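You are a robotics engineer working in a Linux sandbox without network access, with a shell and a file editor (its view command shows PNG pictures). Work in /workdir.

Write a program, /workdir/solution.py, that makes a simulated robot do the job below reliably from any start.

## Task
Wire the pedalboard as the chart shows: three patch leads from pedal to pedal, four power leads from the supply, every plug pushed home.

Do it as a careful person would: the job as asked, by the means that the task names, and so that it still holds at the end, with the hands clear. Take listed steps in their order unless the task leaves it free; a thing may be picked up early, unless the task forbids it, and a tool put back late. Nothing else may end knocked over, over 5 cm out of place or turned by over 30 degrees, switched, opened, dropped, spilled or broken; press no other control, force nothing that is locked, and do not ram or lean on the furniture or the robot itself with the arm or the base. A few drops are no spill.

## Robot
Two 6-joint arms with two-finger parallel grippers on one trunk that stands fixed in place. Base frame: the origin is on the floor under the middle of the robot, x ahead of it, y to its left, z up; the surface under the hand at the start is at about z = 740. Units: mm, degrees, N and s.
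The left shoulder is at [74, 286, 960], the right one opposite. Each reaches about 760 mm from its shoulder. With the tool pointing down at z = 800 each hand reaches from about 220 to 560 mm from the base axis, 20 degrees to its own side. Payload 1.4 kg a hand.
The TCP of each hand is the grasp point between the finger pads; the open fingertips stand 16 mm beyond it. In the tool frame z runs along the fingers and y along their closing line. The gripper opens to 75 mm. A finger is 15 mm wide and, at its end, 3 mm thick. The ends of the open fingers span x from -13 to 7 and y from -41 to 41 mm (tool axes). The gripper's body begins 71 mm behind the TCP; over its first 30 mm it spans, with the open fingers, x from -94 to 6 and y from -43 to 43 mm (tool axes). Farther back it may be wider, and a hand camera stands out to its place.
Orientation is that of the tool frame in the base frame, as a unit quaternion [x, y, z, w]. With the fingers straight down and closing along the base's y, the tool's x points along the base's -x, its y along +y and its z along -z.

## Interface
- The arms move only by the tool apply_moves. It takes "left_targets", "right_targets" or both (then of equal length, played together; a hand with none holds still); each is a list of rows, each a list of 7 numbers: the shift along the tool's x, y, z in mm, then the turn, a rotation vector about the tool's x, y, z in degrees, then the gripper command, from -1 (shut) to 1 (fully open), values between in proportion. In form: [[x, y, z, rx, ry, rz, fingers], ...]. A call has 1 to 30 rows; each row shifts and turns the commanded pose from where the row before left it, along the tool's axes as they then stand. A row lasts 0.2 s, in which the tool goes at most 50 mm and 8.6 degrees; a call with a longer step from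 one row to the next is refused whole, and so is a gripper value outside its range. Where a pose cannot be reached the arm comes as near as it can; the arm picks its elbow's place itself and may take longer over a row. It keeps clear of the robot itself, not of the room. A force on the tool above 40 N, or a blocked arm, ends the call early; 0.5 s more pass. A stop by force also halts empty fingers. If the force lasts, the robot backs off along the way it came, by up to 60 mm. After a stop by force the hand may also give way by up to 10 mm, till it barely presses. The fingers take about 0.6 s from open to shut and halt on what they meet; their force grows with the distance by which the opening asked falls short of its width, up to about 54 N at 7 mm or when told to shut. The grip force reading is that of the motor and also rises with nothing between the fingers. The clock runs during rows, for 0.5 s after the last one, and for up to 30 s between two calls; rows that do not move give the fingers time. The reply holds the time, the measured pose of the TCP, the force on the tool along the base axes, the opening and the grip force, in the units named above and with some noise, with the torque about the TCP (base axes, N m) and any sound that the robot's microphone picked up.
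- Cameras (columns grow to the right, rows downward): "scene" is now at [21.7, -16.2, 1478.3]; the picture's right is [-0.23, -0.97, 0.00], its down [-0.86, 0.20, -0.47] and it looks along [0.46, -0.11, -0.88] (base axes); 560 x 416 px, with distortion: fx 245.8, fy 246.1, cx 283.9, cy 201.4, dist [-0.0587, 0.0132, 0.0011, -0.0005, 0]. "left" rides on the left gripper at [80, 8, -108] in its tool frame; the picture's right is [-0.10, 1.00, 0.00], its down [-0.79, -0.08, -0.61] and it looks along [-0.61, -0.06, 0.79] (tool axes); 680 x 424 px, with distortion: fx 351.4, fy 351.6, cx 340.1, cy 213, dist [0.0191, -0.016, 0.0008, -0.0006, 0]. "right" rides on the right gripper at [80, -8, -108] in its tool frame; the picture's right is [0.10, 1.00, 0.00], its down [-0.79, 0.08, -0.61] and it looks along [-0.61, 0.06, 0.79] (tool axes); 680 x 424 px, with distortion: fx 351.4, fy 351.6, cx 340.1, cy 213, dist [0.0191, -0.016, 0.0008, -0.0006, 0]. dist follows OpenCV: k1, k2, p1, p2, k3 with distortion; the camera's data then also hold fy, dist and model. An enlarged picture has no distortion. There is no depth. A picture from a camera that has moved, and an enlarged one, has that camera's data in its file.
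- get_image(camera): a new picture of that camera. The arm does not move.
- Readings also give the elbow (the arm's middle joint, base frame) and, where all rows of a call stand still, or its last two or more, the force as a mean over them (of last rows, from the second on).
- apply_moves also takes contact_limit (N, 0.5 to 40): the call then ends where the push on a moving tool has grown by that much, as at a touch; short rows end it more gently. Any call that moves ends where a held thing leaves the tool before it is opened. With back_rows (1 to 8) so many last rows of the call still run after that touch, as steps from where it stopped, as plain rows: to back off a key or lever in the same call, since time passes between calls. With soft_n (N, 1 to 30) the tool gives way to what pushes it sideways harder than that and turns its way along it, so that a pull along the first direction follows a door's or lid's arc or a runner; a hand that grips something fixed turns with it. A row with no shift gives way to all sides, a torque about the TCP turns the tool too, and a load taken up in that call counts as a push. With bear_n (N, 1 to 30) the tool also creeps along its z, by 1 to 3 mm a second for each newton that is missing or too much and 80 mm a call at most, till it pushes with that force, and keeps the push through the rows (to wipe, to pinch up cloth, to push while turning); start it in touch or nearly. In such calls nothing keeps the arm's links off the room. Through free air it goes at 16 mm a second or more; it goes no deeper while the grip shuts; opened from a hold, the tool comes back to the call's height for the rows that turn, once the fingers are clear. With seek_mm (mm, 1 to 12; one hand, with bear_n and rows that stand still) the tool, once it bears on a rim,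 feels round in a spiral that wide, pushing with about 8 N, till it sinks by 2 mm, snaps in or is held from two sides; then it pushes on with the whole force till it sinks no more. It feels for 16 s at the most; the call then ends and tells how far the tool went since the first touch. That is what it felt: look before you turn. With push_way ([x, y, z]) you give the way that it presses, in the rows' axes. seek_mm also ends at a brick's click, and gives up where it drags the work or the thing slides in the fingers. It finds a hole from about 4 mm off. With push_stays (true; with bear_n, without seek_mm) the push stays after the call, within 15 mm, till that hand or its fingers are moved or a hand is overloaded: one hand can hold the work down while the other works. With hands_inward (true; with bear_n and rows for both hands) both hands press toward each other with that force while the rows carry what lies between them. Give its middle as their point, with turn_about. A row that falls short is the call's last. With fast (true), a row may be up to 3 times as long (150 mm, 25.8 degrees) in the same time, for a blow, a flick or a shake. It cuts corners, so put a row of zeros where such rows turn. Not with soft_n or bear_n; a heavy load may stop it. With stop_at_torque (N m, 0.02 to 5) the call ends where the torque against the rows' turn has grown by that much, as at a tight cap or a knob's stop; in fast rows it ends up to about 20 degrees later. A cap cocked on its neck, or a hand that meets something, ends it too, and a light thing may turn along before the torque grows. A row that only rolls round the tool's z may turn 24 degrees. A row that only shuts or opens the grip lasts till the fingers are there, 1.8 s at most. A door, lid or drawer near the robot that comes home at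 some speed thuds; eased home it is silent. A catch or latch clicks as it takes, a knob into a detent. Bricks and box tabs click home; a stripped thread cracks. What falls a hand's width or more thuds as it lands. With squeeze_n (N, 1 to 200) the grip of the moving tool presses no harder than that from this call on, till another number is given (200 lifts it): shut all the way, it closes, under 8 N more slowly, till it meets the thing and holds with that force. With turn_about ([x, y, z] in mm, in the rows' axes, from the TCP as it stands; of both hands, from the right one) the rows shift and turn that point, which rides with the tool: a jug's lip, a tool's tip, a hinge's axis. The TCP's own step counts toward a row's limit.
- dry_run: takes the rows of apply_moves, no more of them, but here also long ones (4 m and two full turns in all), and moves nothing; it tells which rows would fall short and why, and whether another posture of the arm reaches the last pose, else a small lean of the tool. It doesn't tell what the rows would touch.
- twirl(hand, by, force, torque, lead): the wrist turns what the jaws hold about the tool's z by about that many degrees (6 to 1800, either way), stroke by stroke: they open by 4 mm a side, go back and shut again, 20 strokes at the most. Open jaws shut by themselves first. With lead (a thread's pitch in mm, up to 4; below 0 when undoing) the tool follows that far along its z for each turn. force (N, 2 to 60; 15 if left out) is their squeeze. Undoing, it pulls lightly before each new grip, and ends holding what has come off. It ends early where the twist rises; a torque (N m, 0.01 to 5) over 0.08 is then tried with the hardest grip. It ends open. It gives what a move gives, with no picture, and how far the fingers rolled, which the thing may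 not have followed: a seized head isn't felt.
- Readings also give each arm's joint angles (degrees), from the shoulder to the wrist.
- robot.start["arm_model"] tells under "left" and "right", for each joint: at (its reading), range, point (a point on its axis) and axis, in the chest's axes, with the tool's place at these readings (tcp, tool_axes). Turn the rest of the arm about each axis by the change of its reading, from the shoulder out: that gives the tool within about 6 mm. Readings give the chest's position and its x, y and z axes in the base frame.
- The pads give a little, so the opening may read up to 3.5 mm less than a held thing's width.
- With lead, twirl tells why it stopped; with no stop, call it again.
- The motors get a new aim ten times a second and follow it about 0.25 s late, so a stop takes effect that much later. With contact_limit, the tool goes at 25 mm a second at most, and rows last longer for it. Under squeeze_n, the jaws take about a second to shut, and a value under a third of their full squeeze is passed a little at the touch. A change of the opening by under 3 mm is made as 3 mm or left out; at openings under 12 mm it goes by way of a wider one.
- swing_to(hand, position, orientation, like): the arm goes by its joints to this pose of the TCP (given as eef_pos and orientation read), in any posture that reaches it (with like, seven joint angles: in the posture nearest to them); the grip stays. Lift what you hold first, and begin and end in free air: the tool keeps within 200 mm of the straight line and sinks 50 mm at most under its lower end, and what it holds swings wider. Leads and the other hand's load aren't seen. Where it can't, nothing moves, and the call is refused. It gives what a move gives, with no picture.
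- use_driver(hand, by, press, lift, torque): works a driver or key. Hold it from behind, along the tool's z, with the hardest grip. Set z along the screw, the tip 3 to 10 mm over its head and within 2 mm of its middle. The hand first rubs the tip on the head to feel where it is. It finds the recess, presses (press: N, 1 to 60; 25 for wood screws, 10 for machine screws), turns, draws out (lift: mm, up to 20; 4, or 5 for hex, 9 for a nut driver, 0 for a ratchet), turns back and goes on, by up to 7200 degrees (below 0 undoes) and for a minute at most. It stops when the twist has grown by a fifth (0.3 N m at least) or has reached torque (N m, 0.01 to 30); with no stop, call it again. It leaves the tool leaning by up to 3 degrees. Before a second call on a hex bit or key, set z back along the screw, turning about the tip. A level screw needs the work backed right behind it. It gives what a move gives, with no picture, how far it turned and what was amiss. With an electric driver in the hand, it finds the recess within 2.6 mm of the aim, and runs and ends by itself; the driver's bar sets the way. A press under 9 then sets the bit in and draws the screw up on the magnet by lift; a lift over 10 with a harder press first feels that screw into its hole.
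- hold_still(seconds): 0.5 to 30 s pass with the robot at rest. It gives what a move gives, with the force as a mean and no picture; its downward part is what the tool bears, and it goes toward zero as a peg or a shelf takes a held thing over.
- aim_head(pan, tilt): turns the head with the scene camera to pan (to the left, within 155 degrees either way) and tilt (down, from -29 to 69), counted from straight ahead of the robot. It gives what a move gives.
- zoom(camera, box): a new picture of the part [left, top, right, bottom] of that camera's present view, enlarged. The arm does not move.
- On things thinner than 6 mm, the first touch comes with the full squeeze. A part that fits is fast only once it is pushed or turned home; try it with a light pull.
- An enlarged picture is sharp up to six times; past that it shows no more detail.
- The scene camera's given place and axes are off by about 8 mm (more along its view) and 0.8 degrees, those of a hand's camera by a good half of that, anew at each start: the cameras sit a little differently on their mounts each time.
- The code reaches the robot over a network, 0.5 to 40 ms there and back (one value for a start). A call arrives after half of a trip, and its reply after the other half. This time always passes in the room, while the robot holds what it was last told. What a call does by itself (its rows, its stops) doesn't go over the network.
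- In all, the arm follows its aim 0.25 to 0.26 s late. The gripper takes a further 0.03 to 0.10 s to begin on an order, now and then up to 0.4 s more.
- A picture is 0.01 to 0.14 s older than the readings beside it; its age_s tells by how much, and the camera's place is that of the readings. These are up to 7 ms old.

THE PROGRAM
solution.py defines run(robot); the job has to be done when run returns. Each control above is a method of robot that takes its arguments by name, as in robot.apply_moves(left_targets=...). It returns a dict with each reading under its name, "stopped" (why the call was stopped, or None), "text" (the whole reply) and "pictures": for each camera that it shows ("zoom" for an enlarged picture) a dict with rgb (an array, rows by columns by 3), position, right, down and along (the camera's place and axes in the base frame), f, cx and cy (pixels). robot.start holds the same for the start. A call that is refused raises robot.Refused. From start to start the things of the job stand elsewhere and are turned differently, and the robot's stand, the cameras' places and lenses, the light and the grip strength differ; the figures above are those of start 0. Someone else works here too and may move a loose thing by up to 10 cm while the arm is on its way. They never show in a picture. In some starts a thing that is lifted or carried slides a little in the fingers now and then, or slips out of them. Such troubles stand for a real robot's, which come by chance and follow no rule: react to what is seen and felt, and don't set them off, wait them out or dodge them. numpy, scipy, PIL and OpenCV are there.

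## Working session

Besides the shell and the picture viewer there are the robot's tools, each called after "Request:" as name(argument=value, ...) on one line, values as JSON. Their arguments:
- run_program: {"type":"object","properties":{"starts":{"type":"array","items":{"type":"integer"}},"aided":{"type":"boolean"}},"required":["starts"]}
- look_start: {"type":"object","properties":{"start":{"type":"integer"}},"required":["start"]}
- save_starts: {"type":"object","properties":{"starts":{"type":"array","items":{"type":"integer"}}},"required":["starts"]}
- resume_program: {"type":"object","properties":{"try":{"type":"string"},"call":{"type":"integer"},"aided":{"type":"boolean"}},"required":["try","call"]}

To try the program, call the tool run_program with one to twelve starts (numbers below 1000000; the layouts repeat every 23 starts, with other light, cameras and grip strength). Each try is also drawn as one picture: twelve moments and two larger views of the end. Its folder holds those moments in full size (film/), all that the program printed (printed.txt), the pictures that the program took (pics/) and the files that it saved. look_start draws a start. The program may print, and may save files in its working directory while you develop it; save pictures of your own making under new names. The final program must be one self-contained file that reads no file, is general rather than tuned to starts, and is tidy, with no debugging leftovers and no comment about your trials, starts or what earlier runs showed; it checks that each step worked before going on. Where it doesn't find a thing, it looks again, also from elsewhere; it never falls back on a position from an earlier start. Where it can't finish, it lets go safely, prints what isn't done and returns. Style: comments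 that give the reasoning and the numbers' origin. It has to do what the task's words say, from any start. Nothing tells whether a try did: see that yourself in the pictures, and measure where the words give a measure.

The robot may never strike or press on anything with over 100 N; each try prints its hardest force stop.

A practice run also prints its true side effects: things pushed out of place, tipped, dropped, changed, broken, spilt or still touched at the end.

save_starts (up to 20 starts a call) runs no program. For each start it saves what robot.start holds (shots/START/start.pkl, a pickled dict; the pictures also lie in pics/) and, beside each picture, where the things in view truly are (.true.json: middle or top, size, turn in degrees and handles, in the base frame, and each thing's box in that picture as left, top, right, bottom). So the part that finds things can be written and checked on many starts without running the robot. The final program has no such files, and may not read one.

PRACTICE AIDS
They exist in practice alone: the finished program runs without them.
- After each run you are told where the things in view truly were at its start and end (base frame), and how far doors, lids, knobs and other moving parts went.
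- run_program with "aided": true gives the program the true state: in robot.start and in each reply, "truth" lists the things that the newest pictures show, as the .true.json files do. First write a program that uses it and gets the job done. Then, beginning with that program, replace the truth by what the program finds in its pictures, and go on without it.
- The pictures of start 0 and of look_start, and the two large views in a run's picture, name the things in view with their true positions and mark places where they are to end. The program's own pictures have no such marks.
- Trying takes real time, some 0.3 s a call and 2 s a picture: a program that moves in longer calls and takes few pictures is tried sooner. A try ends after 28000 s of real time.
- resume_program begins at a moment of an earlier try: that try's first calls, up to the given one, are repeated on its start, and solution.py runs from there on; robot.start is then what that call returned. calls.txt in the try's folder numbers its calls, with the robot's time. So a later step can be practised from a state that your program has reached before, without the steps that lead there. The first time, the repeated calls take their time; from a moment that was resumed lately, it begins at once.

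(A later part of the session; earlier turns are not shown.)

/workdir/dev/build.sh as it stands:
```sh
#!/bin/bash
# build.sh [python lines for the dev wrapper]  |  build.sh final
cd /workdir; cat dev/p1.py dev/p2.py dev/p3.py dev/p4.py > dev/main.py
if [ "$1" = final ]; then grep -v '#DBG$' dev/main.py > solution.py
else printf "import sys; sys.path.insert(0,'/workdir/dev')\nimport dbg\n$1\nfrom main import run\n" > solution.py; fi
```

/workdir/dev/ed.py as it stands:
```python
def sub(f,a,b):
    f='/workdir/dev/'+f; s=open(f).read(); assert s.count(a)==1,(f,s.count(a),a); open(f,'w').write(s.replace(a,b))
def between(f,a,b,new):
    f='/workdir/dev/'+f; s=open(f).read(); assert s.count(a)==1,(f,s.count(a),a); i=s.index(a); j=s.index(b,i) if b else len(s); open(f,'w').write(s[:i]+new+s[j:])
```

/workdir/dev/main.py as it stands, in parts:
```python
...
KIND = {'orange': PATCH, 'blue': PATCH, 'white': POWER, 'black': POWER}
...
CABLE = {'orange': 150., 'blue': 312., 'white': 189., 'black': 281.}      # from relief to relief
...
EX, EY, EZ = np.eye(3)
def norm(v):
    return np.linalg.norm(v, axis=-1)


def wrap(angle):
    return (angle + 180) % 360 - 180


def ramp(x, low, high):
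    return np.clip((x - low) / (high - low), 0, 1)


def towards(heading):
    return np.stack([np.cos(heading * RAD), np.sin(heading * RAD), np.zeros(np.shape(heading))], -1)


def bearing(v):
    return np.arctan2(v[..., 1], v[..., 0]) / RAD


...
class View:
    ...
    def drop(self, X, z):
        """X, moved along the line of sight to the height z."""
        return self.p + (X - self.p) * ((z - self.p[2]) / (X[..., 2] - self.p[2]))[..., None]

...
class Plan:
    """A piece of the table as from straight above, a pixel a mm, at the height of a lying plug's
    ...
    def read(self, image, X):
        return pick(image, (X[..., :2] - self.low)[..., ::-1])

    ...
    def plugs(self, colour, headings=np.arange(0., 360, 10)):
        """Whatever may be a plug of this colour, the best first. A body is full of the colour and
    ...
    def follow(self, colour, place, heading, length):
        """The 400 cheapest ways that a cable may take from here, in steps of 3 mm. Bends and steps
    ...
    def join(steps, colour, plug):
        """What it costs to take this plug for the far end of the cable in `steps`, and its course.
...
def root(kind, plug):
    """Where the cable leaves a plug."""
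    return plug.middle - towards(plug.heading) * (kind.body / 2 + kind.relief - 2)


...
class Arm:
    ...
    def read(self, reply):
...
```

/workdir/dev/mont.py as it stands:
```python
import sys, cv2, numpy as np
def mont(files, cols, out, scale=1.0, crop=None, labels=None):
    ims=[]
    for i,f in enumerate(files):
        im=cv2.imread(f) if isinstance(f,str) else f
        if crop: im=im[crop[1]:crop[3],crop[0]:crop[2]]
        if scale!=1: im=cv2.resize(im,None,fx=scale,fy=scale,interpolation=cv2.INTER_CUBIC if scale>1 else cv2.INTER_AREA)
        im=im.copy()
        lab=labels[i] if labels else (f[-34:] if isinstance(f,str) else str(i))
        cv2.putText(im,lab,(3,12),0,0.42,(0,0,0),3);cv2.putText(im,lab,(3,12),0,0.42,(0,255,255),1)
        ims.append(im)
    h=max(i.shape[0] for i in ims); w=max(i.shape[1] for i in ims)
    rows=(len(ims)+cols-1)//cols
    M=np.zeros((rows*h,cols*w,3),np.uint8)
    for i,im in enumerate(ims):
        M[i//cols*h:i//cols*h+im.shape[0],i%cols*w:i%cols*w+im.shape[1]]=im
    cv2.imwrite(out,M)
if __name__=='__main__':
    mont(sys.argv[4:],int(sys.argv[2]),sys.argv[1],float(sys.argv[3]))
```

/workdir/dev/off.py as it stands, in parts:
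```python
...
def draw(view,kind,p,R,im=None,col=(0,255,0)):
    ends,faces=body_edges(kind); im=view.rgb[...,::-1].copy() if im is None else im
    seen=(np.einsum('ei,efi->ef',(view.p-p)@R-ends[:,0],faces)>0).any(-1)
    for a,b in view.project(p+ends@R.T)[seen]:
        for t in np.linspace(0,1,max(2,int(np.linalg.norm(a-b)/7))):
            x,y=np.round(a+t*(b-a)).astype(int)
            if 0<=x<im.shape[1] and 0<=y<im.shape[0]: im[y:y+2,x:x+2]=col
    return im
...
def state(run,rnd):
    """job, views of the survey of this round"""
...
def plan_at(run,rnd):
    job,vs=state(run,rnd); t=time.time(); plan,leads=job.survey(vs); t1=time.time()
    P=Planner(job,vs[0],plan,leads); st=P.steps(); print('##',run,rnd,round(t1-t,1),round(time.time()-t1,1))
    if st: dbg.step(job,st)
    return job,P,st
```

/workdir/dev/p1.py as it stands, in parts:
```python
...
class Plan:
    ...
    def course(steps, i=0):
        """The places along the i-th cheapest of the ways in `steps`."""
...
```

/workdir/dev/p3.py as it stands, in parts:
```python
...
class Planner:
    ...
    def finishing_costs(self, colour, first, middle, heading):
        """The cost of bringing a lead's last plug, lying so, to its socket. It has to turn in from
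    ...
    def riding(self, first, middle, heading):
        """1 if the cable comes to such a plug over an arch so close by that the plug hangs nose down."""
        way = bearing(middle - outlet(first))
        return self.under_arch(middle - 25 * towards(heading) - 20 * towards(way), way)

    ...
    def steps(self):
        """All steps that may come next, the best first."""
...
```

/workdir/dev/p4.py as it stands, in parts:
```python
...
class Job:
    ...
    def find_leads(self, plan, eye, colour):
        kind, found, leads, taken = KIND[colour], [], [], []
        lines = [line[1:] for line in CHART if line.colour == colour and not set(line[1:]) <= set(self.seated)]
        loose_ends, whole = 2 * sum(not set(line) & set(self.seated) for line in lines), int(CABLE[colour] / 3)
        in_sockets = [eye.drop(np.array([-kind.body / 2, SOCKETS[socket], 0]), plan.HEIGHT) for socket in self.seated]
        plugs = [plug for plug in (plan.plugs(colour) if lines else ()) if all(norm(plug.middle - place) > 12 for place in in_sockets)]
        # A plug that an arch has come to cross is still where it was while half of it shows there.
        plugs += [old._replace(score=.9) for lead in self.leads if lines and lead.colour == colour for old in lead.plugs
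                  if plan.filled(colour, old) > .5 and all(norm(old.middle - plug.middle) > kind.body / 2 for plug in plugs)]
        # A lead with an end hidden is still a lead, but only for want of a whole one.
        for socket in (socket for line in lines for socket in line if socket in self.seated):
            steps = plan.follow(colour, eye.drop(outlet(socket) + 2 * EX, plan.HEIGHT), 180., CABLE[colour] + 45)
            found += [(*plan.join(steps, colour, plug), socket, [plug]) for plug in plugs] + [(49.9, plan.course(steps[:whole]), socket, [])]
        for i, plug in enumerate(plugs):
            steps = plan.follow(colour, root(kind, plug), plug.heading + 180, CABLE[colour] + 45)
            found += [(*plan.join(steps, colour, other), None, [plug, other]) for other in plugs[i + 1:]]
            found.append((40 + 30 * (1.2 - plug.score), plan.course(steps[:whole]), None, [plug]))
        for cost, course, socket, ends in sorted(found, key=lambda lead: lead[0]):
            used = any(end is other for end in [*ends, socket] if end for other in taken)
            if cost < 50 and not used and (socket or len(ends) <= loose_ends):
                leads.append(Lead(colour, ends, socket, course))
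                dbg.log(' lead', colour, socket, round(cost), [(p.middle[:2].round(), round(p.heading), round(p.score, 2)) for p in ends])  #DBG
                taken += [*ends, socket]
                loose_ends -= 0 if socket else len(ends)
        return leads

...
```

View /workdir/dev/m1.png

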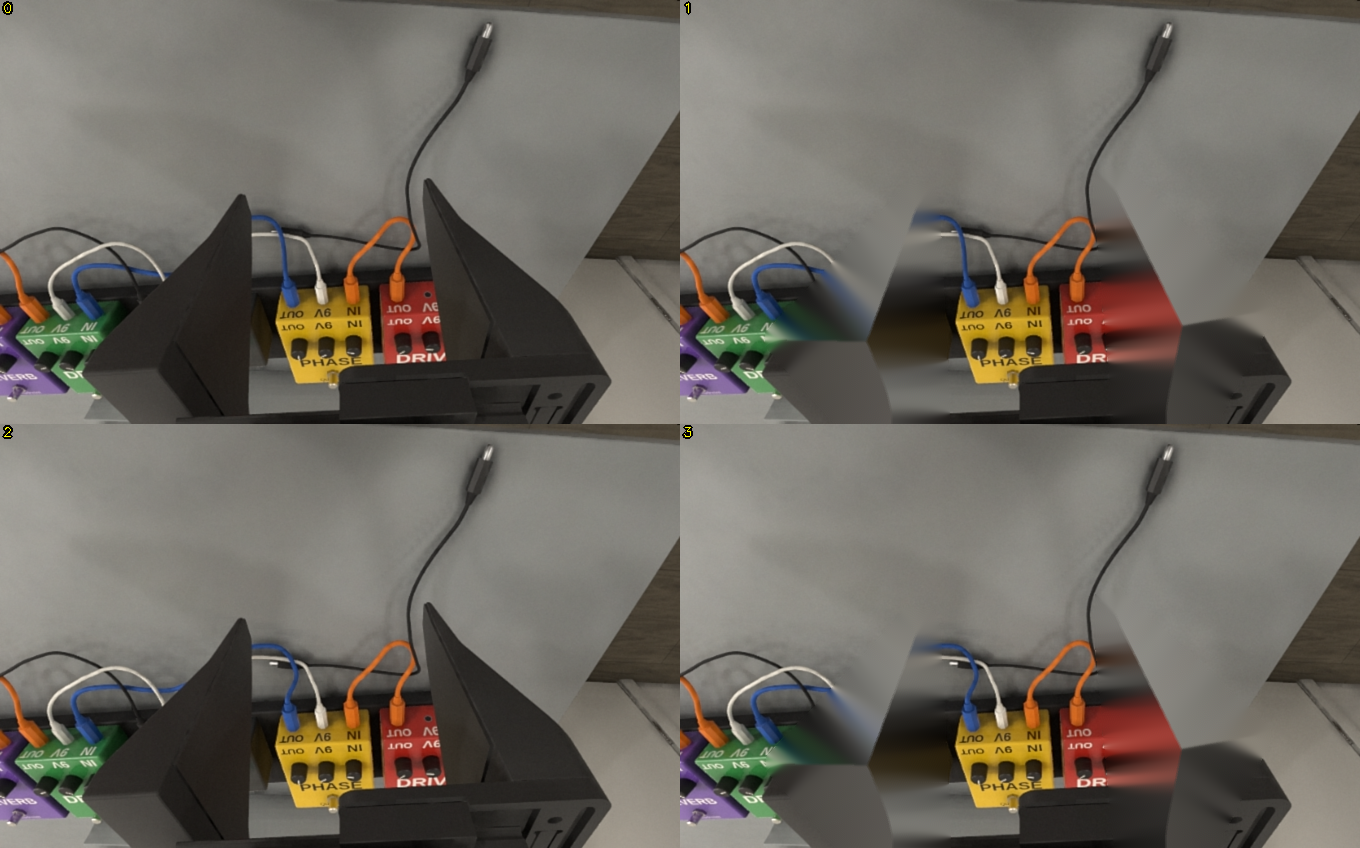

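```bash
cd /workdir/dev && python - <<'E'
from off import *
dbg.log=lambda *a:None
ims=[];labs=[]
for run,r,col,c in (('053_start216',10,'black',(-155,225)),('053_start209',8,'black',(-36,-41)),('053_start209',12,'black',(-330,-307)),('049_start48',10,'white',(-294,-350)),('053_start216',2,'black',(64,379)),('049_start40',6,'black',(28,409)),('049_start37',2,'black',(13,385)),('053_start211',6,'black',(89,-399)),('049_start32',4,'black',(61,378)),('053_start218',34,'black',(-215,276))):
    job,vs=state(run,r)
    plan=Plan(vs,np.array([-330,-430]),np.array([90,430]))
    p=min(plan.plugs(col),key=lambda p:norm(p.middle[:2]-c))
    st=plan.follow(col,root(KIND[col],p),p.heading+180,90)
    print(run,r,p.middle[:2].round(),round(p.score,2),'off %.2f'%plan.read(plan.off_table,p.middle),'cable cost',[round(st[i].cost[0],1) for i in (10,20,30)])
    i,j=(np.array(c)-plan.low).astype(int)+50
    ims.append(cv2.resize(np.pad(plan.rgb,((50,50),(50,50),(0,0)))[i-45:i+45,j-45:j+45,::-1][::-1,::-1],None,fx=3,fy=3)); labs.append(run+' %d'%r)
mont(ims,5,'m1.png',labels=labs)
E
```

```text
053_start216 10 [-155.  225.] 0.94 off 0.00 cable cost [0.2, 0.4, 0.5]
053_start209 8 [-36. -41.] 0.89 off 0.00 cable cost [0.1, 1.6, 1.6]
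053_start209 12 [-330. -307.] 0.89 off 1.00 cable cost [4.2, 12.3, 22.3]
049_start48 10 [-294. -350.] 0.85 off 0.52 cable cost [0.0, 0.0, 0.1]
053_start216 2 [ 64. 379.] 0.84 off 0.37 cable cost [0.5, 1.9, 3.3]
049_start40 6 [ 28. 409.] 0.84 off 0.36 cable cost [0.1, 0.3, 0.4]
049_start37 2 [ 13. 385.] 0.84 off 0.37 cable cost [0.1, 0.2, 0.2]
053_start211 6 [  89. -399.] 0.83 off 0.57 cable cost [5.5, 9.6, 14.2]
049_start32 4 [ 61. 378.] 0.83 off 0.37 cable cost [0.1, 0.1, 0.2]
053_start218 34 [-215.  276.] 0.86 off 0.01 cable cost [0.4, 0.5, 1.0]
```

View /workdir/dev/m1.png

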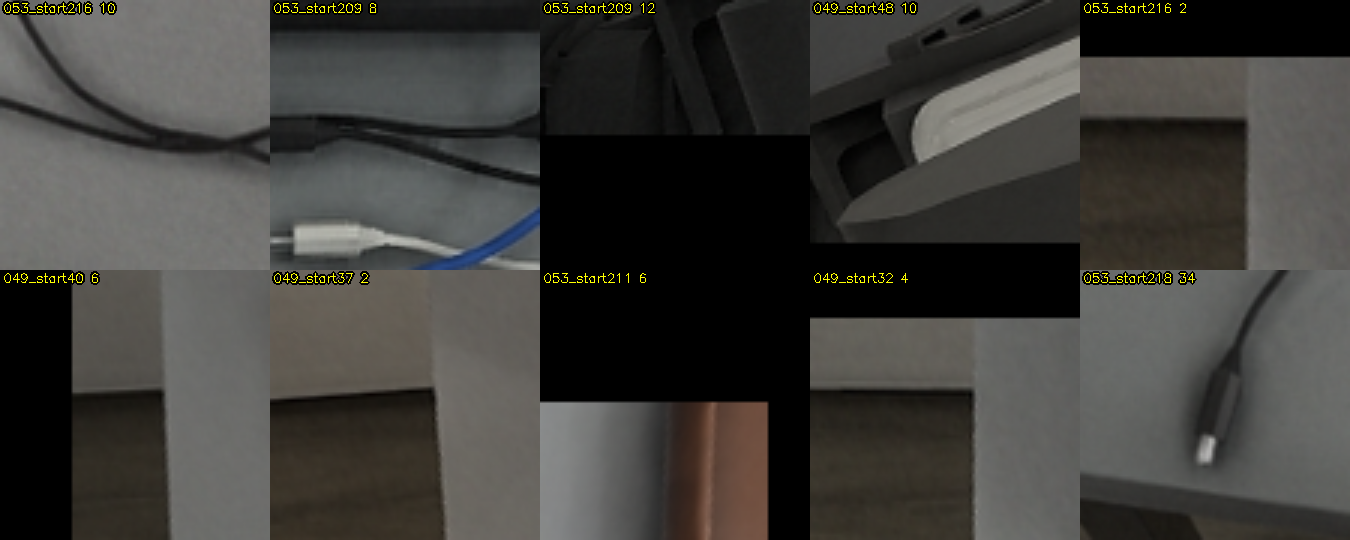

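```bash
cd /workdir/dev && python - <<'E'
from ed import sub
sub('p4.py',"found.append((40 + 30 * (1.2 - plug.score), plan.course(steps[:whole]), None, [plug]))",
"doubt = 25 * (1.2 - plug.score) + 10 * plan.read(plan.off_table, plug.middle)\n            found.append((40 + doubt, plan.course(steps[:whole]), None, [plug]))")
E
./build.sh final; awk 'length>136{print FILENAME": "FNR": "length": "$0}' p1.py p2.py p3.py p4.py | grep -v '#DBG$'
```

```text
p3.py: 111: 143:                 plan.draw(self.bodies, plug.middle + np.outer([kind.body / 2 + 4, kind.body / 2 + kind.pin - 2], towards(plug.heading)), .6, 5)
p3.py: 208: 149:         place = anchor + towards(180 + np.clip(wrap(bearing(place - anchor) - 180), -24 - 56 * limp, 24 + 56 * limp)) * norm(place - anchor)[:, None]
p3.py: 225: 138:         ways = np.stack(np.broadcast_arrays(start, np.c_[0 * x + min(start[0], -90), 0 * x + start[1], top], over, touch, tipped, end), 1)
p3.py: 282: 147:             cost = ((self.finishing_costs(colour, socket, middle, heading) + np.minimum(sprung, 16)) / 2 + 3 * self.riding(socket, middle, heading)
p4.py: 254: 141:             found += [(*plan.join(steps, colour, plug), socket, [plug]) for plug in plugs] + [(49.9, plan.course(steps[:whole]), socket, [])]
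p4.py: 290: 138:         X = eye.drop(pads + np.outer((-8, 0, 8), towards(plug.heading)), z[:, None]) + np.outer(side, towards(plug.heading + 90))[:, None]
```

```bash
cd /workdir/dev && python - <<'E'
from ed import sub
sub('p3.py',"""                plan.draw(self.bodies, plug.middle + np.outer([kind.body / 2 + 4, kind.body / 2 + kind.pin - 2], towards(plug.heading)), .6, 5)
""","""                pin = plug.middle + np.outer(kind.body / 2 + np.array([4, kind.pin - 2]), towards(plug.heading))
                plan.draw(self.bodies, pin, .6, 5)
""")
sub('p3.py',"""        place = anchor + towards(180 + np.clip(wrap(bearing(place - anchor) - 180), -24 - 56 * limp, 24 + 56 * limp)) * norm(place - anchor)[:, None]
""","""        swing = np.clip(wrap(bearing(place - anchor) - 180), -24 - 56 * limp, 24 + 56 * limp)
        place = anchor + towards(180 + swing) * norm(place - anchor)[:, None]
""")
sub('p3.py',"""        ways = np.stack(np.broadcast_arrays(start, np.c_[0 * x + min(start[0], -90), 0 * x + start[1], top], over, touch, tipped, end), 1)
""","""        lifted = np.array([min(start[0], -90), start[1], 0]) + np.outer(top, EZ)
        ways = np.stack(np.broadcast_arrays(start, lifted, over, touch, tipped, end), 1)
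""")
sub('p3.py',"""            cost = ((self.finishing_costs(colour, socket, middle, heading) + np.minimum(sprung, 16)) / 2 + 3 * self.riding(socket, middle, heading)
                    + 4 * ramp(CABLE[colour], 300, 150) * (ramp(off + bend, 60, 100) + ramp(share, .9, .7)))
""","""            strain = ramp(CABLE[colour], 300, 150) * (ramp(off + bend, 60, 100) + ramp(share, .9, .7))
            cost = ((self.finishing_costs(colour, socket, middle, heading) + np.minimum(sprung, 16)) / 2
                    + 3 * self.riding(socket, middle, heading) + 4 * strain)
""")
sub('p4.py',"""            found += [(*plan.join(steps, colour, plug), socket, [plug]) for plug in plugs] + [(49.9, plan.course(steps[:whole]), socket, [])]
""","""            found += [(*plan.join(steps, colour, plug), socket, [plug]) for plug in plugs]
            found.append((49.9, plan.course(steps[:whole]), socket, []))
""")
sub('p4.py',"""        X = eye.drop(pads + np.outer((-8, 0, 8), towards(plug.heading)), z[:, None]) + np.outer(side, towards(plug.heading + 90))[:, None]
""","""        piece = pads + np.outer((-8, 0, 8), towards(plug.heading))
        X = eye.drop(piece, z[:, None]) + np.outer(side, towards(plug.heading + 90))[:, None]
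""")
E
./build.sh final && python lint.py; ./build.sh "dbg.STOP=70"; python - <<'E'
from off import *
for r in (9,34,43): plan_at('053_start218',r)
plan_at('053_start209',1);plan_at('053_start209',12)
E
```

```text
unused def run
undefined []
1850 lines; longest 136 ; over 140: 0
 lead orange PHASE IN 3 (([-182.0 224.0] 151 1.11))
 lead white None 3 (([-133.0 -32.0] 74 1.19) ([-184.0 -245.0] -102 1.17))
 lead white None 21 (([46.0 361.0] 61 1.18) ([-56.0 168.0] -116 1.08))
 lead black None 13 (([-134.0 -216.0] -101 1.05) ([-70.0 80.0] 71 0.83))
 lead black None 48 (([-100.0 303.0] 116 0.90))
## 053_start218 9 1.4 1.0
 step 16.16 orange [-182.1 223.9] 151.04 left (180.00 0.00 30.00 0.00) [0.0 0.0] None ([-81.5 324.0 -23.8] -95.00)
    or 17.84 orange [-182.1 223.9] 151.04 right (0.00 0.00 20.00 0.00) [0.0 0.0] None ([-144.7 268.0 -23.8] 100.00)
    or 20.16 orange [-183.1 230.0] 140.00 left TUG 51.00 (180.00 0.00 30.00 0.00) [0.0 0.0] None ([-84.5 290.6 -23.8] -95.00)
 lead black None 48 (([-215.0 276.0] 158 0.86))
## 053_start218 34 0.7 4.3
 step 23.86 black [-214.8 275.6] 158.00 left (180.00 0.00 0.00 0.00) [0.0 0.0] None ([-199.8 215.8 -23.8] 53.00)
    or 24.18 black [-214.8 275.6] 158.00 right (180.00 0.00 0.00 0.00) [0.0 0.0] None ([-199.8 215.8 -23.8] 53.00)
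    or 26.48 black [-214.8 275.6] 158.00 right (-16.00 0.00 30.00 0.00) [0.0 0.0] supply 1 (6 [-80.0 213.6] [-137.8 214.8] 66.24)
 lead black supply 1 11 (([-118.0 192.0] 54 1.02))
## 053_start218 43 0.6 0.1
 step 2.49 black [-117.8 191.9] 54.30 left (0.00 0.00 30.00 0.00) [-0.0 -20.0] DRIVE 9V 
 lead orange None 1 (([-176.0 -268.0] -100 1.17) ([-143.0 -85.0] 77 1.16))
 lead orange None 2 (([-137.0 97.0] -72 1.16) ([-194.0 273.0] 107 1.09))
 lead blue None 4 (([-140.0 -280.0] -82 1.19) ([-181.0 57.0] 97 1.12))
 lead white None 2 (([-29.0 87.0] -89 1.20) ([-30.0 305.0] 89 1.15))
 lead white None 5 (([-71.0 -16.0] 90 1.12) ([-64.0 -233.0] -88 1.09))
 lead black None 4 (([-33.0 -305.0] -87 1.08) ([-37.0 -2.0] 101 1.01))
 lead black None 6 (([-32.0 -98.0] -81 1.13) ([-74.0 204.0] 93 0.95))
## 053_start209 1 3.0 2.2
 step 13.59 orange [-176.0 -268.3] -100.48 right (0.00 -15.00 30.00 0.00) [0.0 0.0] REVERB IN (0 [-106.7 -230.8] [-178.5 -143.3] 142.00)
    or 13.88 orange [-137.2 96.6] -71.97 left (0.00 0.00 30.00 2.50) [0.0 0.0] PHASE IN (0 [-93.7 144.2] [-184.3 229.0] 142.00)
    or 13.96 orange [-142.8 -85.2] 76.87 right (0.00 0.00 30.00 0.00) [0.0 0.0] DELAY OUT (0 [-95.6 -140.4] [-183.9 -225.3] -142.00)
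 lead white None 8 (([-30.0 305.0] 89 1.15) ([-29.0 86.0] -89 1.15))
 lead white None 13 (([-71.0 -16.0] 90 1.14) ([-64.0 -234.0] -86 1.02))
 lead black None 12 (([-32.0 -98.0] -81 1.07) ([-74.0 207.0] 96 0.82))
 lead black None 14 (([-33.0 -305.0] -88 1.07) ([-37.0 -2.0] 101 1.00))
## 053_start209 12 1.7 9.3
 step 1.76 white [-71.0 -15.6] 90.39 right (0.00 0.00 30.00 0.00) [0.0 0.0] DELAY 9V (6 [-80.0 -23.6] [-148.4 -21.2] 101.10)
    or 8.59 white [-63.9 -233.9] -86.21 right (0.00 15.00 30.00 0.00) [-10.0 -17.3] DELAY 9V (6 [-80.0 -23.6] [-148.4 -21.2] 101.10)
    or 8.83 white [-71.0 -15.6] 90.39 right (0.00 0.00 30.00 0.00) [0.0 0.0] PHASE 9V (0 [-80.0 108.7] [-147.8 106.1] -99.24)
```

Request:
run_program(starts=[219,220,221,222,223,224,225,226,227,228,229,241])

```text
start 219: the program ran to its end; ended at 1052 s after 743 calls; force stops 0; side effects: none; picture: runs/054_start219/film.png
truly, at the start (base frame, mm): orange patch lead middle [268.0, 303.0, 743.0]; orange patch plug middle [257.0, 405.0, 746.0], turned -153.0 degrees; orange patch plug middle [279.0, 200.0, 746.0], turned -153.0 degrees; orange patch lead middle [261.0, -47.0, 743.0]; orange patch plug middle [280.0, 54.0, 746.0], turned -170.0 degrees; orange patch plug middle [242.0, -148.0, 746.0], turned -170.0 degrees; blue patch lead middle [218.0, 216.0, 743.0]; blue patch plug middle [216.0, 396.0, 746.0], turned -161.0 degrees; blue patch plug middle [220.0, 36.0, 746.0], turned -161.0 degrees; black power lead middle [324.0, 257.0, 742.0]; black power plug middle [316.0, 409.0, 745.0], turned -167.0 degrees; black power plug middle [336.0, 105.0, 745.0], turned -166.0 degrees; white power lead middle [324.0, -59.0, 742.0]; white power plug middle [324.0, 50.0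, 745.0], turned -167.0 degrees; white power plug middle [324.0, -168.0, 745.0], turned -168.0 degrees; white power lead middle [356.0, 329.0, 742.0]
truly, at the end (base frame, mm): orange patch lead middle [348.0, -33.0, 774.0]; orange patch plug middle [413.0, -23.0, 781.0], turned -90.0 degrees; orange patch plug middle [410.0, -67.0, 781.0], turned 136.0 degrees; orange patch lead middle [371.0, 347.0, 775.0]; orange patch plug middle [432.0, 312.0, 781.0], turned -75.0 degrees; orange patch plug middle [435.0, 357.0, 781.0], turned 87.0 degrees; blue patch lead middle [340.0, 160.0, 765.0]; blue patch plug middle [429.0, 251.0, 781.0], turned -80.0 degrees; blue patch plug middle [416.0, 39.0, 781.0], turned -104.0 degrees; black power lead middle [359.0, 300.0, 770.0]; black power plug middle [418.0, 190.0, 781.0], turned 70.0 degrees; black power plug middle [429.0, 388.0, 781.0], turned 89.0 degrees; white power lead middle [357.0, 77.0, 776.0]; white power plug middle [414.0, 131.0, 782.0], turned -97.0 degrees; white power plug middle [407.0, 9.0, 781.0], turned 122.0 degrees; white power lead middle [368.0, 232.0, 776.0]
All seven leads are in.
calls 743 real 2250

start 220: the program ran to its end; ended at 1162 s after 784 calls; force stops 0; side effects: none; picture: runs/054_start220/film.png
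truly, at the start (base frame, mm): orange patch lead middle [285.0, 314.0, 743.0]; orange patch plug middle [265.0, 416.0, 746.0], turned -148.0 degrees; orange patch plug middle [304.0, 213.0, 746.0], turned -149.0 degrees; orange patch lead middle [297.0, -72.0, 743.0]; orange patch plug middle [317.0, 29.0, 746.0], turned -170.0 degrees; orange patch plug middle [277.0, -173.0, 746.0], turned -171.0 degrees; blue patch lead middle [264.0, 119.0, 743.0]; blue patch plug middle [261.0, 298.0, 746.0], turned -161.0 degrees; blue patch plug middle [268.0, -61.0, 746.0], turned -160.0 degrees; black power lead middle [393.0, 193.0, 745.0]; black power plug middle [363.0, 341.0, 745.0], turned -119.0 degrees; black power plug middle [444.0, 48.0, 745.0], turned -167.0 degrees; white power lead middle [371.0, -77.0, 742.0]; white power plug middle [377.0, 31.0, 745.0], turned -170.0 degrees; white power plug middle [365.0, -186.0, 745.0], turned -172.0 degrees; white power lead middle [425.0, 310.0, 742.0]
truly, at the end (base frame, mm): orange patch lead middle [408.0, -65.0, 774.0]; orange patch plug middle [472.0, -51.0, 781.0], turned 80.0 degrees; orange patch plug middle [472.0, -96.0, 781.0], turned 98.0 degrees; orange patch lead middle [410.0, 312.0, 776.0]; orange patch plug middle [474.0, 329.0, 781.0], turned 69.0 degrees; orange patch plug middle [474.0, 284.0, 781.0], turned -90.0 degrees; blue patch lead middle [389.0, 126.0, 766.0]; blue patch plug middle [474.0, 222.0, 781.0], turned -75.0 degrees; blue patch plug middle [472.0, 10.0, 781.0], turned -156.0 degrees; black power lead middle [402.0, 271.0, 773.0]; black power plug middle [466.0, 162.0, 781.0], turned 84.0 degrees; black power plug middle [467.0, 359.0, 781.0], turned 140.0 degrees; white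 power lead middle [412.0, 47.0, 776.0]; white power plug middle [466.0, 102.0, 781.0], turned -92.0 degrees; white power plug middle [465.0, -21.0, 781.0], turned -104.0 degrees; white power lead middle [415.0, 201.0, 776.0]
All seven leads are in.
calls 784 real 2497

start 221: the program ran to its end; ended at 1064 s after 735 calls; force stops 0; side effects: none; picture: runs/054_start221/film.png
truly, at the start (base frame, mm): orange patch lead middle [350.0, 329.0, 743.0]; orange patch plug middle [357.0, 432.0, 746.0], turned -163.0 degrees; orange patch plug middle [343.0, 226.0, 746.0], turned -163.0 degrees; orange patch lead middle [373.0, -1.0, 743.0]; orange patch plug middle [376.0, 102.0, 746.0], turned -161.0 degrees; orange patch plug middle [370.0, -104.0, 746.0], turned -161.0 degrees; blue patch lead middle [299.0, 128.0, 743.0]; blue patch plug middle [293.0, 308.0, 746.0], turned -160.0 degrees; blue patch plug middle [305.0, -52.0, 746.0], turned -159.0 degrees; black power lead middle [428.0, 290.0, 742.0]; black power plug middle [433.0, 442.0, 745.0], turned -172.0 degrees; black power plug middle [423.0, 138.0, 745.0], turned -171.0 degrees; white power lead middle [411.0, -64.0, 742.0]; white power plug middle [411.0, 45.0, 745.0], turned -167.0 degrees; white power plug middle [411.0, -173.0, 745.0], turned -168.0 degrees; white power lead middle [467.0, 332.0, 742.0]
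truly, at the end (base frame, mm): orange patch lead middle [484.0, 310.0, 775.0]; orange patch plug middle [549.0, 319.0, 781.0], turned -89.0 degrees; orange patch plug middle [546.0, 274.0, 781.0], turned 97.0 degrees; orange patch lead middle [455.0, -69.0, 774.0]; orange patch plug middle [520.0, -60.0, 781.0], turned -90.0 degrees; orange patch plug middle [516.0, -104.0, 781.0], turned 110.0 degrees; blue patch lead middle [450.0, 123.0, 767.0]; blue patch plug middle [541.0, 213.0, 781.0], turned -69.0 degrees; blue patch plug middle [525.0, 1.0, 781.0], turned -108.0 degrees; black power lead middle [451.0, -22.0, 775.0]; black power plug middle [522.0, 63.0, 781.0], turned 4.0 degrees; black power plug middle [507.0, -135.0, 781.0], turned -85.0 degrees; white power lead middle [468.0, 42.0, 774.0]; white power plug middle [524.0, 93.0, 781.0], turned 86.0 degrees; white power lead middle [483.0, 188.0, 784.0]; white power plug middle [536.0, 244.0, 781.0], turned -87.0 degrees
All seven leads are in.
calls 735 real 2237

start 222: the program ran to its end; ended at 1105 s after 765 calls; force stops 1, the hardest at 40 N; side effects: none; picture: runs/054_start222/film.png
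truly, at the start (base frame, mm): orange patch lead middle [371.0, 220.0, 743.0]; orange patch plug middle [359.0, 323.0, 746.0], turned -152.0 degrees; orange patch plug middle [383.0, 118.0, 746.0], turned -153.0 degrees; orange patch lead middle [370.0, -129.0, 743.0]; orange patch plug middle [368.0, -26.0, 746.0], turned -158.0 degrees; orange patch plug middle [372.0, -232.0, 746.0], turned -158.0 degrees; blue patch lead middle [296.0, -37.0, 743.0]; blue patch plug middle [307.0, 142.0, 746.0], turned -165.0 degrees; blue patch plug middle [286.0, -217.0, 746.0], turned -165.0 degrees; black power lead middle [402.0, 159.0, 742.0]; black power plug middle [399.0, 311.0, 745.0], turned -169.0 degrees; black power plug middle [406.0, 6.0, 745.0], turned -168.0 degrees; white power lead middle [420.0, -201.0, 742.0]; white power plug middle [421.0, -92.0, 745.0], turned -167.0 degrees; white power plug middle [420.0, -310.0, 745.0], turned -168.0 degrees; white power lead middle [463.0, 230.0, 742.0]
truly, at the end (base frame, mm): orange patch lead middle [440.0, 203.0, 775.0]; orange patch plug middle [502.0, 224.0, 781.0], turned -84.0 degrees; orange patch plug middle [507.0, 180.0, 781.0], turned 128.0 degrees; orange patch lead middle [482.0, -175.0, 774.0]; orange patch plug middle [544.0, -154.0, 781.0], turned -83.0 degrees; orange patch plug middle [549.0, -198.0, 781.0], turned 109.0 degrees; blue patch lead middle [441.0, 13.0, 766.0]; blue patch plug middle [513.0, 118.0, 781.0], turned -81.0 degrees; blue patch plug middle [537.0, -92.0, 781.0], turned -127.0 degrees; black power lead middle [437.0, 157.0, 770.0]; black power plug middle [491.0, 253.0, 781.0], turned 35.0 degrees; black power plug middle [513.0, 57.0, 781.0], turned -85.0 degrees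; white power lead middle [473.0, -64.0, 776.0]; white power plug middle [520.0, -3.0, 781.0], turned -83.0 degrees; white power plug middle [533.0, -124.0, 781.0], turned -100.0 degrees; white power lead middle [456.0, 89.0, 779.0]
All seven leads are in.
calls 765 real 2413

start 223: the program ran to its end; ended at 1518 s after 1056 calls; force stops 2, the hardest at 40 N; side effects: none; picture: runs/054_start223/film.png
truly, at the start (base frame, mm): orange patch lead middle [241.0, 179.0, 743.0]; orange patch plug middle [234.0, 282.0, 746.0], turned -155.0 degrees; orange patch plug middle [248.0, 76.0, 746.0], turned -156.0 degrees; orange patch lead middle [265.0, -208.0, 743.0]; orange patch plug middle [264.0, -105.0, 746.0], turned -158.0 degrees; orange patch plug middle [267.0, -311.0, 746.0], turned -158.0 degrees; blue patch lead middle [217.0, -63.0, 743.0]; blue patch plug middle [208.0, 117.0, 746.0], turned -159.0 degrees; blue patch plug middle [226.0, -242.0, 746.0], turned -158.0 degrees; black power lead middle [302.0, 143.0, 742.0]; black power plug middle [275.0, 293.0, 745.0], turned -160.0 degrees; black power plug middle [328.0, -6.0, 745.0], turned -159.0 degrees; white power lead middle [329.0, -243.0, 742.0]; white power plug middle [323.0, -134.0, 745.0], turned -164.0 degrees; white power plug middle [335.0, -351.0, 745.0], turned -165.0 degrees; white power lead middle [360.0, 185.0, 742.0]
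truly, at the end (base frame, mm): orange patch lead middle [350.0, 172.0, 775.0]; orange patch plug middle [413.0, 194.0, 781.0], turned 69.0 degrees; orange patch plug middle [417.0, 149.0, 781.0], turned -89.0 degrees; orange patch lead middle [385.0, -205.0, 774.0]; orange patch plug middle [447.0, -185.0, 781.0], turned 39.0 degrees; orange patch plug middle [451.0, -229.0, 781.0], turned 106.0 degrees; blue patch lead middle [347.0, -17.0, 766.0]; blue patch plug middle [422.0, 88.0, 781.0], turned -65.0 degrees; blue patch plug middle [441.0, -123.0, 781.0], turned 176.0 degrees; black power lead middle [347.0, 128.0, 772.0]; black power plug middle [403.0, 223.0, 781.0], turned -167.0 degrees; black power plug middle [420.0, 26.0, 782.0], turned -74.0 degrees; white power lead middle [378.0, -94.0, 776.0]; white power plug middle [426.0, -33.0, 781.0], turned -84.0 degrees; white power plug middle [437.0, -155.0, 781.0], turned -95.0 degrees; white power lead middle [365.0, 60.0, 777.0]
Once more, for stopped in row 1 (left hand): the force on the tool passed its limit at 40 N (the readings are from after the stop); the commanded pose is now the measured one
All seven leads are in.
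calls 1056 real 2693

start 224: the program ran to its end; ended at 1146 s after 777 calls; force stops 0; side effects: none; picture: runs/054_start224/film.png
truly, at the start (base frame, mm): orange patch lead middle [328.0, 265.0, 743.0]; orange patch plug middle [311.0, 367.0, 746.0], turned -149.0 degrees; orange patch plug middle [346.0, 164.0, 746.0], turned -150.0 degrees; orange patch lead middle [332.0, -108.0, 743.0]; orange patch plug middle [353.0, -7.0, 746.0], turned -170.0 degrees; orange patch plug middle [311.0, -209.0, 746.0], turned -171.0 degrees; blue patch lead middle [304.0, 61.0, 743.0]; blue patch plug middle [304.0, 241.0, 746.0], turned -162.0 degrees; blue patch plug middle [304.0, -119.0, 746.0], turned -161.0 degrees; black power lead middle [476.0, 149.0, 742.0]; black power plug middle [483.0, 301.0, 745.0], turned -173.0 degrees; black power plug middle [469.0, -3.0, 745.0], turned -172.0 degrees; white power lead middle [395.0, -24.0, 742.0]; white power plug middle [364.0, 80.0, 745.0], turned -150.0 degrees; white power plug middle [426.0, -129.0, 745.0], turned -152.0 degrees; white power lead middle [415.0, 281.0, 742.0]
truly, at the end (base frame, mm): orange patch lead middle [482.0, 231.0, 776.0]; orange patch plug middle [548.0, 245.0, 781.0], turned 64.0 degrees; orange patch plug middle [546.0, 201.0, 781.0], turned -92.0 degrees; orange patch lead middle [466.0, -145.0, 773.0]; orange patch plug middle [530.0, -135.0, 781.0], turned 70.0 degrees; orange patch plug middle [528.0, -179.0, 781.0], turned 101.0 degrees; blue patch lead middle [452.0, 42.0, 766.0]; blue patch plug middle [543.0, 139.0, 781.0], turned 78.0 degrees; blue patch plug middle [533.0, -73.0, 781.0], turned -148.0 degrees; black power lead middle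 [474.0, 189.0, 771.0]; black power plug middle [532.0, 78.0, 781.0], turned 87.0 degrees; black power plug middle [542.0, 276.0, 781.0], turned 146.0 degrees; white power lead middle [474.0, -35.0, 775.0]; white power plug middle [524.0, -104.0, 781.0], turned -143.0 degrees; white power plug middle [530.0, 18.0, 781.0], turned 89.0 degrees; white power lead middle [482.0, 119.0, 780.0]
Once more, for the fingers closed at 9.3 mm, not on the plug alone
Once more, for the fingers closed at 21.7 mm, not on the plug alone
All seven leads are in.
calls 777 real 2361

start 225: the program ran to its end; ended at 1195 s after 822 calls; force stops 1, the hardest at 40 N; side effects: none; picture: runs/054_start225/film.png
truly, at the start (base frame, mm): orange patch lead middle [291.0, 219.0, 743.0]; orange patch plug middle [301.0, 321.0, 746.0], turned -165.0 degrees; orange patch plug middle [280.0, 116.0, 746.0], turned -165.0 degrees; orange patch lead middle [325.0, -130.0, 743.0]; orange patch plug middle [328.0, -27.0, 746.0], turned -161.0 degrees; orange patch plug middle [322.0, -233.0, 746.0], turned -161.0 degrees; blue patch lead middle [234.0, 126.0, 743.0]; blue patch plug middle [231.0, 306.0, 746.0], turned -161.0 degrees; blue patch plug middle [238.0, -54.0, 746.0], turned -160.0 degrees; black power lead middle [405.0, 115.0, 742.0]; black power plug middle [372.0, 262.0, 745.0], turned -156.0 degrees; black power plug middle [448.0, -32.0, 745.0], turned -155.0 degrees; white power lead middle [310.0, -55.0, 742.0]; white power plug middle [342.0, 49.0, 745.0], turned 176.0 degrees; white power plug middle [278.0, -159.0, 745.0], turned 175.0 degrees; white power lead middle [442.0, 209.0, 742.0]
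truly, at the end (base frame, mm): orange patch lead middle [439.0, 184.0, 775.0]; orange patch plug middle [502.0, 202.0, 781.0], turned 75.0 degrees; orange patch plug middle [504.0, 158.0, 781.0], turned -88.0 degrees; orange patch lead middle [455.0, -195.0, 774.0]; orange patch plug middle [518.0, -178.0, 781.0], turned 81.0 degrees; orange patch plug middle [520.0, -222.0, 781.0], turned 109.0 degrees; blue patch lead middle [426.0, -5.0, 767.0]; blue patch plug middle [507.0, 96.0, 781.0], turned 2.0 degrees; blue patch plug middle [516.0, -116.0, 781.0], turned -92.0 degrees; black power lead middle [433.0, 139.0, 771.0]; black power plug middle [502.0, 35.0, 781.0], turned 62.0 degrees; black power plug middle [493.0, 232.0, 781.0], turned 142.0 degrees; white power lead middle [454.0, -83.0, 776.0]; white power plug middle [510.0, -147.0, 781.0], turned 79.0 degrees; white power plug middle [505.0, -25.0, 781.0], turned 93.0 degrees; white power lead middle [448.0, 70.0, 781.0]
Once more, for a finger came down on something
Once more, for a finger came down on something
All seven leads are in.
calls 822 real 2470

start 226: the program ran to its end; ended at 1130 s after 759 calls; force stops 0; side effects: none; picture: runs/054_start226/film.png
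truly, at the start (base frame, mm): orange patch lead middle [315.0, 174.0, 743.0]; orange patch plug middle [314.0, 277.0, 746.0], turned -158.0 degrees; orange patch plug middle [317.0, 71.0, 746.0], turned -158.0 degrees; orange patch lead middle [294.0, -169.0, 743.0]; orange patch plug middle [314.0, -68.0, 746.0], turned -170.0 degrees; orange patch plug middle [275.0, -270.0, 746.0], turned -170.0 degrees; blue patch lead middle [248.0, 14.0, 743.0]; blue patch plug middle [250.0, 194.0, 746.0], turned -163.0 degrees; blue patch plug middle [245.0, -166.0, 746.0], turned -162.0 degrees; black power lead middle [358.0, 193.0, 742.0]; black power plug middle [344.0, 344.0, 745.0], turned -165.0 degrees; black power plug middle [372.0, 41.0, 745.0], turned -165.0 degrees; white power lead middle [366.0, -123.0, 742.0]; white power plug middle [370.0, -14.0, 745.0], turned -169.0 degrees; white power plug middle [363.0, -231.0, 745.0], turned -170.0 degrees; white power lead middle [404.0, 218.0, 742.0]
truly, at the end (base frame, mm): orange patch lead middle [414.0, 242.0, 776.0]; orange patch plug middle [479.0, 254.0, 781.0], turned 71.0 degrees; orange patch plug middle [476.0, 210.0, 781.0], turned -94.0 degrees; orange patch lead middle [388.0, -134.0, 775.0]; orange patch plug middle [452.0, -125.0, 781.0], turned -94.0 degrees; orange patch plug middle [449.0, -169.0, 781.0], turned 101.0 degrees; blue patch lead middle [381.0, 58.0, 767.0]; blue patch plug middle [472.0, 148.0, 781.0], turned -72.0 degrees; blue patch plug middle [457.0, -63.0, 781.0], turned -174.0 degrees; black power lead middle [402.0, 198.0, 772.0]; black power plug middle [460.0, 88.0, 781.0], turned 70.0 degrees; black power plug middle [474.0, 285.0, 781.0], turned 88.0 degrees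; white power lead middle [399.0, -24.0, 775.0]; white power plug middle [456.0, 28.0, 781.0], turned -94.0 degrees; white power plug middle [447.0, -94.0, 781.0], turned -139.0 degrees; white power lead middle [411.0, 130.0, 778.0]
Once more, for the fingers closed at 0.0 mm, not on the plug alone
All seven leads are in.
calls 759 real 2254

start 227: the program ran to its end; ended at 1212 s after 803 calls; force stops 0; side effects: none; picture: runs/054_start227/film.png
truly, at the start (base frame, mm): orange patch lead middle [300.0, 186.0, 743.0]; orange patch plug middle [312.0, 288.0, 746.0], turned -166.0 degrees; orange patch plug middle [287.0, 84.0, 746.0], turned -166.0 degrees; orange patch lead middle [298.0, -113.0, 743.0]; orange patch plug middle [298.0, -10.0, 746.0], turned -159.0 degrees; orange patch plug middle [298.0, -216.0, 746.0], turned -159.0 degrees; blue patch lead middle [270.0, 72.0, 743.0]; blue patch plug middle [276.0, 251.0, 746.0], turned -164.0 degrees; blue patch plug middle [265.0, -108.0, 746.0], turned -163.0 degrees; black power lead middle [358.0, 169.0, 742.0]; black power plug middle [362.0, 321.0, 745.0], turned -172.0 degrees; black power plug middle [353.0, 17.0, 745.0], turned -171.0 degrees; white power lead middle [347.0, -159.0, 742.0]; white power plug middle [365.0, -51.0, 745.0], turned -176.0 degrees; white power plug middle [330.0, -266.0, 745.0], turned -177.0 degrees; white power lead middle [430.0, 212.0, 742.0]
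truly, at the end (base frame, mm): orange patch lead middle [442.0, 215.0, 775.0]; orange patch plug middle [507.0, 231.0, 781.0], turned 67.0 degrees; orange patch plug middle [506.0, 186.0, 781.0], turned -91.0 degrees; orange patch lead middle [439.0, -164.0, 775.0]; orange patch plug middle [503.0, -149.0, 781.0], turned 72.0 degrees; orange patch plug middle [503.0, -194.0, 781.0], turned 99.0 degrees; blue patch lead middle [421.0, 29.0, 768.0]; blue patch plug middle [506.0, 124.0, 781.0], turned -68.0 degrees; blue patch plug middle [504.0, -87.0, 781.0], turned -173.0 degrees; black power lead middle [434.0, 172.0, 773.0]; black power plug middle [500.0, 261.0, 781.0], turned -38.0 degrees; black power plug middle [498.0, 64.0, 781.0], turned -92.0 degrees; white power lead middle [479.0, -46.0, 793.0]; white power plug middle [496.0, -118.0, 781.0], turned 125.0 degrees; white power plug middle [497.0, 3.0, 781.0], turned 90.0 degrees; white power lead middle [447.0, 104.0, 776.0]
Once more, for stopped in row 3 (left hand): the held thing left the tool; the commanded pose is now the measured one
All seven leads are in.
calls 803 real 2604

start 228: the program ran to its end; ended at 1144 s after 752 calls; force stops 1, the hardest at 40 N; side effects: none; picture: runs/054_start228/film.png
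truly, at the start (base frame, mm): orange patch lead middle [418.0, 115.0, 743.0]; orange patch plug middle [416.0, 218.0, 746.0], turned -158.0 degrees; orange patch plug middle [420.0, 12.0, 746.0], turned -158.0 degrees; orange patch lead middle [410.0, -218.0, 743.0]; orange patch plug middle [427.0, -116.0, 746.0], turned -169.0 degrees; orange patch plug middle [392.0, -319.0, 746.0], turned -169.0 degrees; blue patch lead middle [354.0, 91.0, 743.0]; blue patch plug middle [372.0, 270.0, 746.0], turned -168.0 degrees; blue patch plug middle [336.0, -88.0, 746.0], turned -167.0 degrees; black power lead middle [460.0, 135.0, 742.0]; black power plug middle [450.0, 287.0, 745.0], turned -166.0 degrees; black power plug middle [471.0, -17.0, 745.0], turned -166.0 degrees; white power lead middle [455.0, -233.0, 742.0]; white power plug middle [464.0, -125.0, 745.0], turned -172.0 degrees; white power plug middle [445.0, -342.0, 745.0], turned -173.0 degrees; white power lead middle [500.0, 159.0, 742.0]
truly, at the end (base frame, mm): orange patch lead middle [481.0, 187.0, 775.0]; orange patch plug middle [546.0, 203.0, 781.0], turned 75.0 degrees; orange patch plug middle [545.0, 159.0, 781.0], turned -90.0 degrees; orange patch lead middle [477.0, -195.0, 775.0]; orange patch plug middle [542.0, -177.0, 781.0], turned 78.0 degrees; orange patch plug middle [542.0, -221.0, 781.0], turned 114.0 degrees; blue patch lead middle [460.0, 1.0, 766.0]; blue patch plug middle [545.0, 97.0, 781.0], turned -65.0 degrees; blue patch plug middle [543.0, -115.0, 781.0], turned -175.0 degrees; black power lead middle [472.0, 142.0, 772.0]; black power plug middle [537.0, 36.0, 781.0], turned 39.0 degrees; black power plug middle [538.0, 234.0, 782.0], turned 86.0 degrees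; white power lead middle [483.0, -79.0, 774.0]; white power plug middle [536.0, -24.0, 781.0], turned -90.0 degrees; white power plug middle [535.0, -146.0, 781.0], turned -172.0 degrees; white power lead middle [485.0, 75.0, 777.0]
All seven leads are in.
calls 752 real 2451

start 229: the program ran to its end; ended at 1109 s after 767 calls; force stops 0; side effects: none; picture: runs/054_start229/film.png
truly, at the start (base frame, mm): orange patch lead middle [304.0, 227.0, 743.0]; orange patch plug middle [309.0, 330.0, 746.0], turned -162.0 degrees; orange patch plug middle [300.0, 124.0, 746.0], turned -162.0 degrees; orange patch lead middle [310.0, -64.0, 743.0]; orange patch plug middle [312.0, 39.0, 746.0], turned -160.0 degrees; orange patch plug middle [308.0, -167.0, 746.0], turned -160.0 degrees; blue patch lead middle [248.0, 115.0, 743.0]; blue patch plug middle [245.0, 295.0, 746.0], turned -161.0 degrees; blue patch plug middle [250.0, -64.0, 746.0], turned -160.0 degrees; black power lead middle [385.0, 94.0, 745.0]; black power plug middle [382.0, 245.0, 745.0], turned -169.0 degrees; black power plug middle [412.0, -57.0, 745.0], turned -173.0 degrees; white power lead middle [330.0, -150.0, 742.0]; white power plug middle [338.0, -42.0, 745.0], turned -171.0 degrees; white power plug middle [322.0, -259.0, 745.0], turned -173.0 degrees; white power lead middle [398.0, 213.0, 742.0]
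truly, at the end (base frame, mm): orange patch lead middle [439.0, 257.0, 775.0]; orange patch plug middle [505.0, 267.0, 781.0], turned 66.0 degrees; orange patch plug middle [500.0, 223.0, 781.0], turned -97.0 degrees; orange patch lead middle [399.0, -118.0, 774.0]; orange patch plug middle [464.0, -111.0, 781.0], turned -34.0 degrees; orange patch plug middle [459.0, -155.0, 781.0], turned 97.0 degrees; blue patch lead middle [399.0, 74.0, 766.0]; blue patch plug middle [493.0, 161.0, 781.0], turned -79.0 degrees; blue patch plug middle [471.0, -49.0, 781.0], turned -115.0 degrees; black power lead middle [424.0, 212.0, 775.0]; black power plug middle [480.0, 102.0, 781.0], turned 65.0 degrees; black power plug middle [501.0, 298.0, 781.0], turned 85.0 degrees; white power lead middle [415.0, -7.0, 774.0]; white power plug middle [460.0, -79.0, 781.0], turned 54.0 degrees; white power plug middle [473.0, 42.0, 781.0], turned 85.0 degrees; white power lead middle [434.0, 140.0, 783.0]
Once more, for the fingers closed at 0.0 mm, not on the plug alone
All seven leads are in.
calls 767 real 2458

start 241: the program ran to its end; ended at 1333 s after 910 calls; force stops 0; side effects: none; picture: runs/054_start241/film.png
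truly, at the start (base frame, mm): orange patch lead middle [364.0, 171.0, 745.0]; orange patch plug middle [336.0, 270.0, 746.0], turned 8.0 degrees; orange patch plug middle [394.0, 72.0, 747.0], turned -123.0 degrees; orange patch lead middle [360.0, -116.0, 743.0]; orange patch plug middle [352.0, -14.0, 746.0], turned -155.0 degrees; orange patch plug middle [367.0, -219.0, 746.0], turned -155.0 degrees; blue patch lead middle [294.0, -38.0, 743.0]; blue patch plug middle [295.0, 141.0, 746.0], turned -162.0 degrees; blue patch plug middle [293.0, -218.0, 746.0], turned -162.0 degrees; black power lead middle [395.0, 96.0, 742.0]; black power plug middle [403.0, 247.0, 745.0], turned -173.0 degrees; black power plug middle [386.0, -56.0, 745.0], turned -175.0 degrees; white power lead middle [402.0, -240.0, 742.0]; white power plug middle [411.0, -131.0, 745.0], turned -172.0 degrees; white power plug middle [393.0, -348.0, 745.0], turned -173.0 degrees; white power lead middle [491.0, 179.0, 742.0]
truly, at the end (base frame, mm): orange patch lead middle [443.0, 105.0, 776.0]; orange patch plug middle [502.0, 127.0, 781.0], turned -81.0 degrees; orange patch plug middle [510.0, 83.0, 781.0], turned -87.0 degrees; orange patch lead middle [508.0, -271.0, 775.0]; orange patch plug middle [568.0, -247.0, 781.0], turned -75.0 degrees; orange patch plug middle [576.0, -291.0, 781.0], turned 110.0 degrees; blue patch lead middle [455.0, -87.0, 766.0]; blue patch plug middle [521.0, 22.0, 781.0], turned -51.0 degrees; blue patch plug middle [557.0, -186.0, 781.0], turned 159.0 degrees; black power lead middle [443.0, 53.0, 766.0]; black power plug middle [524.0, -39.0, 781.0], turned 99.0 degrees; black power plug middle [490.0, 156.0, 781.0], turned 101.0 degrees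; white power lead middle [492.0, -162.0, 776.0]; white power plug middle [556.0, -218.0, 781.0], turned -66.0 degrees; white power plug middle [535.0, -98.0, 781.0], turned 101.0 degrees; white power lead middle [468.0, -11.0, 783.0]
Once more, for a finger came down on something
Once more, for a finger came down on something
Once more, for a finger came down on something
All seven leads are in.
calls 910 real 2920
```

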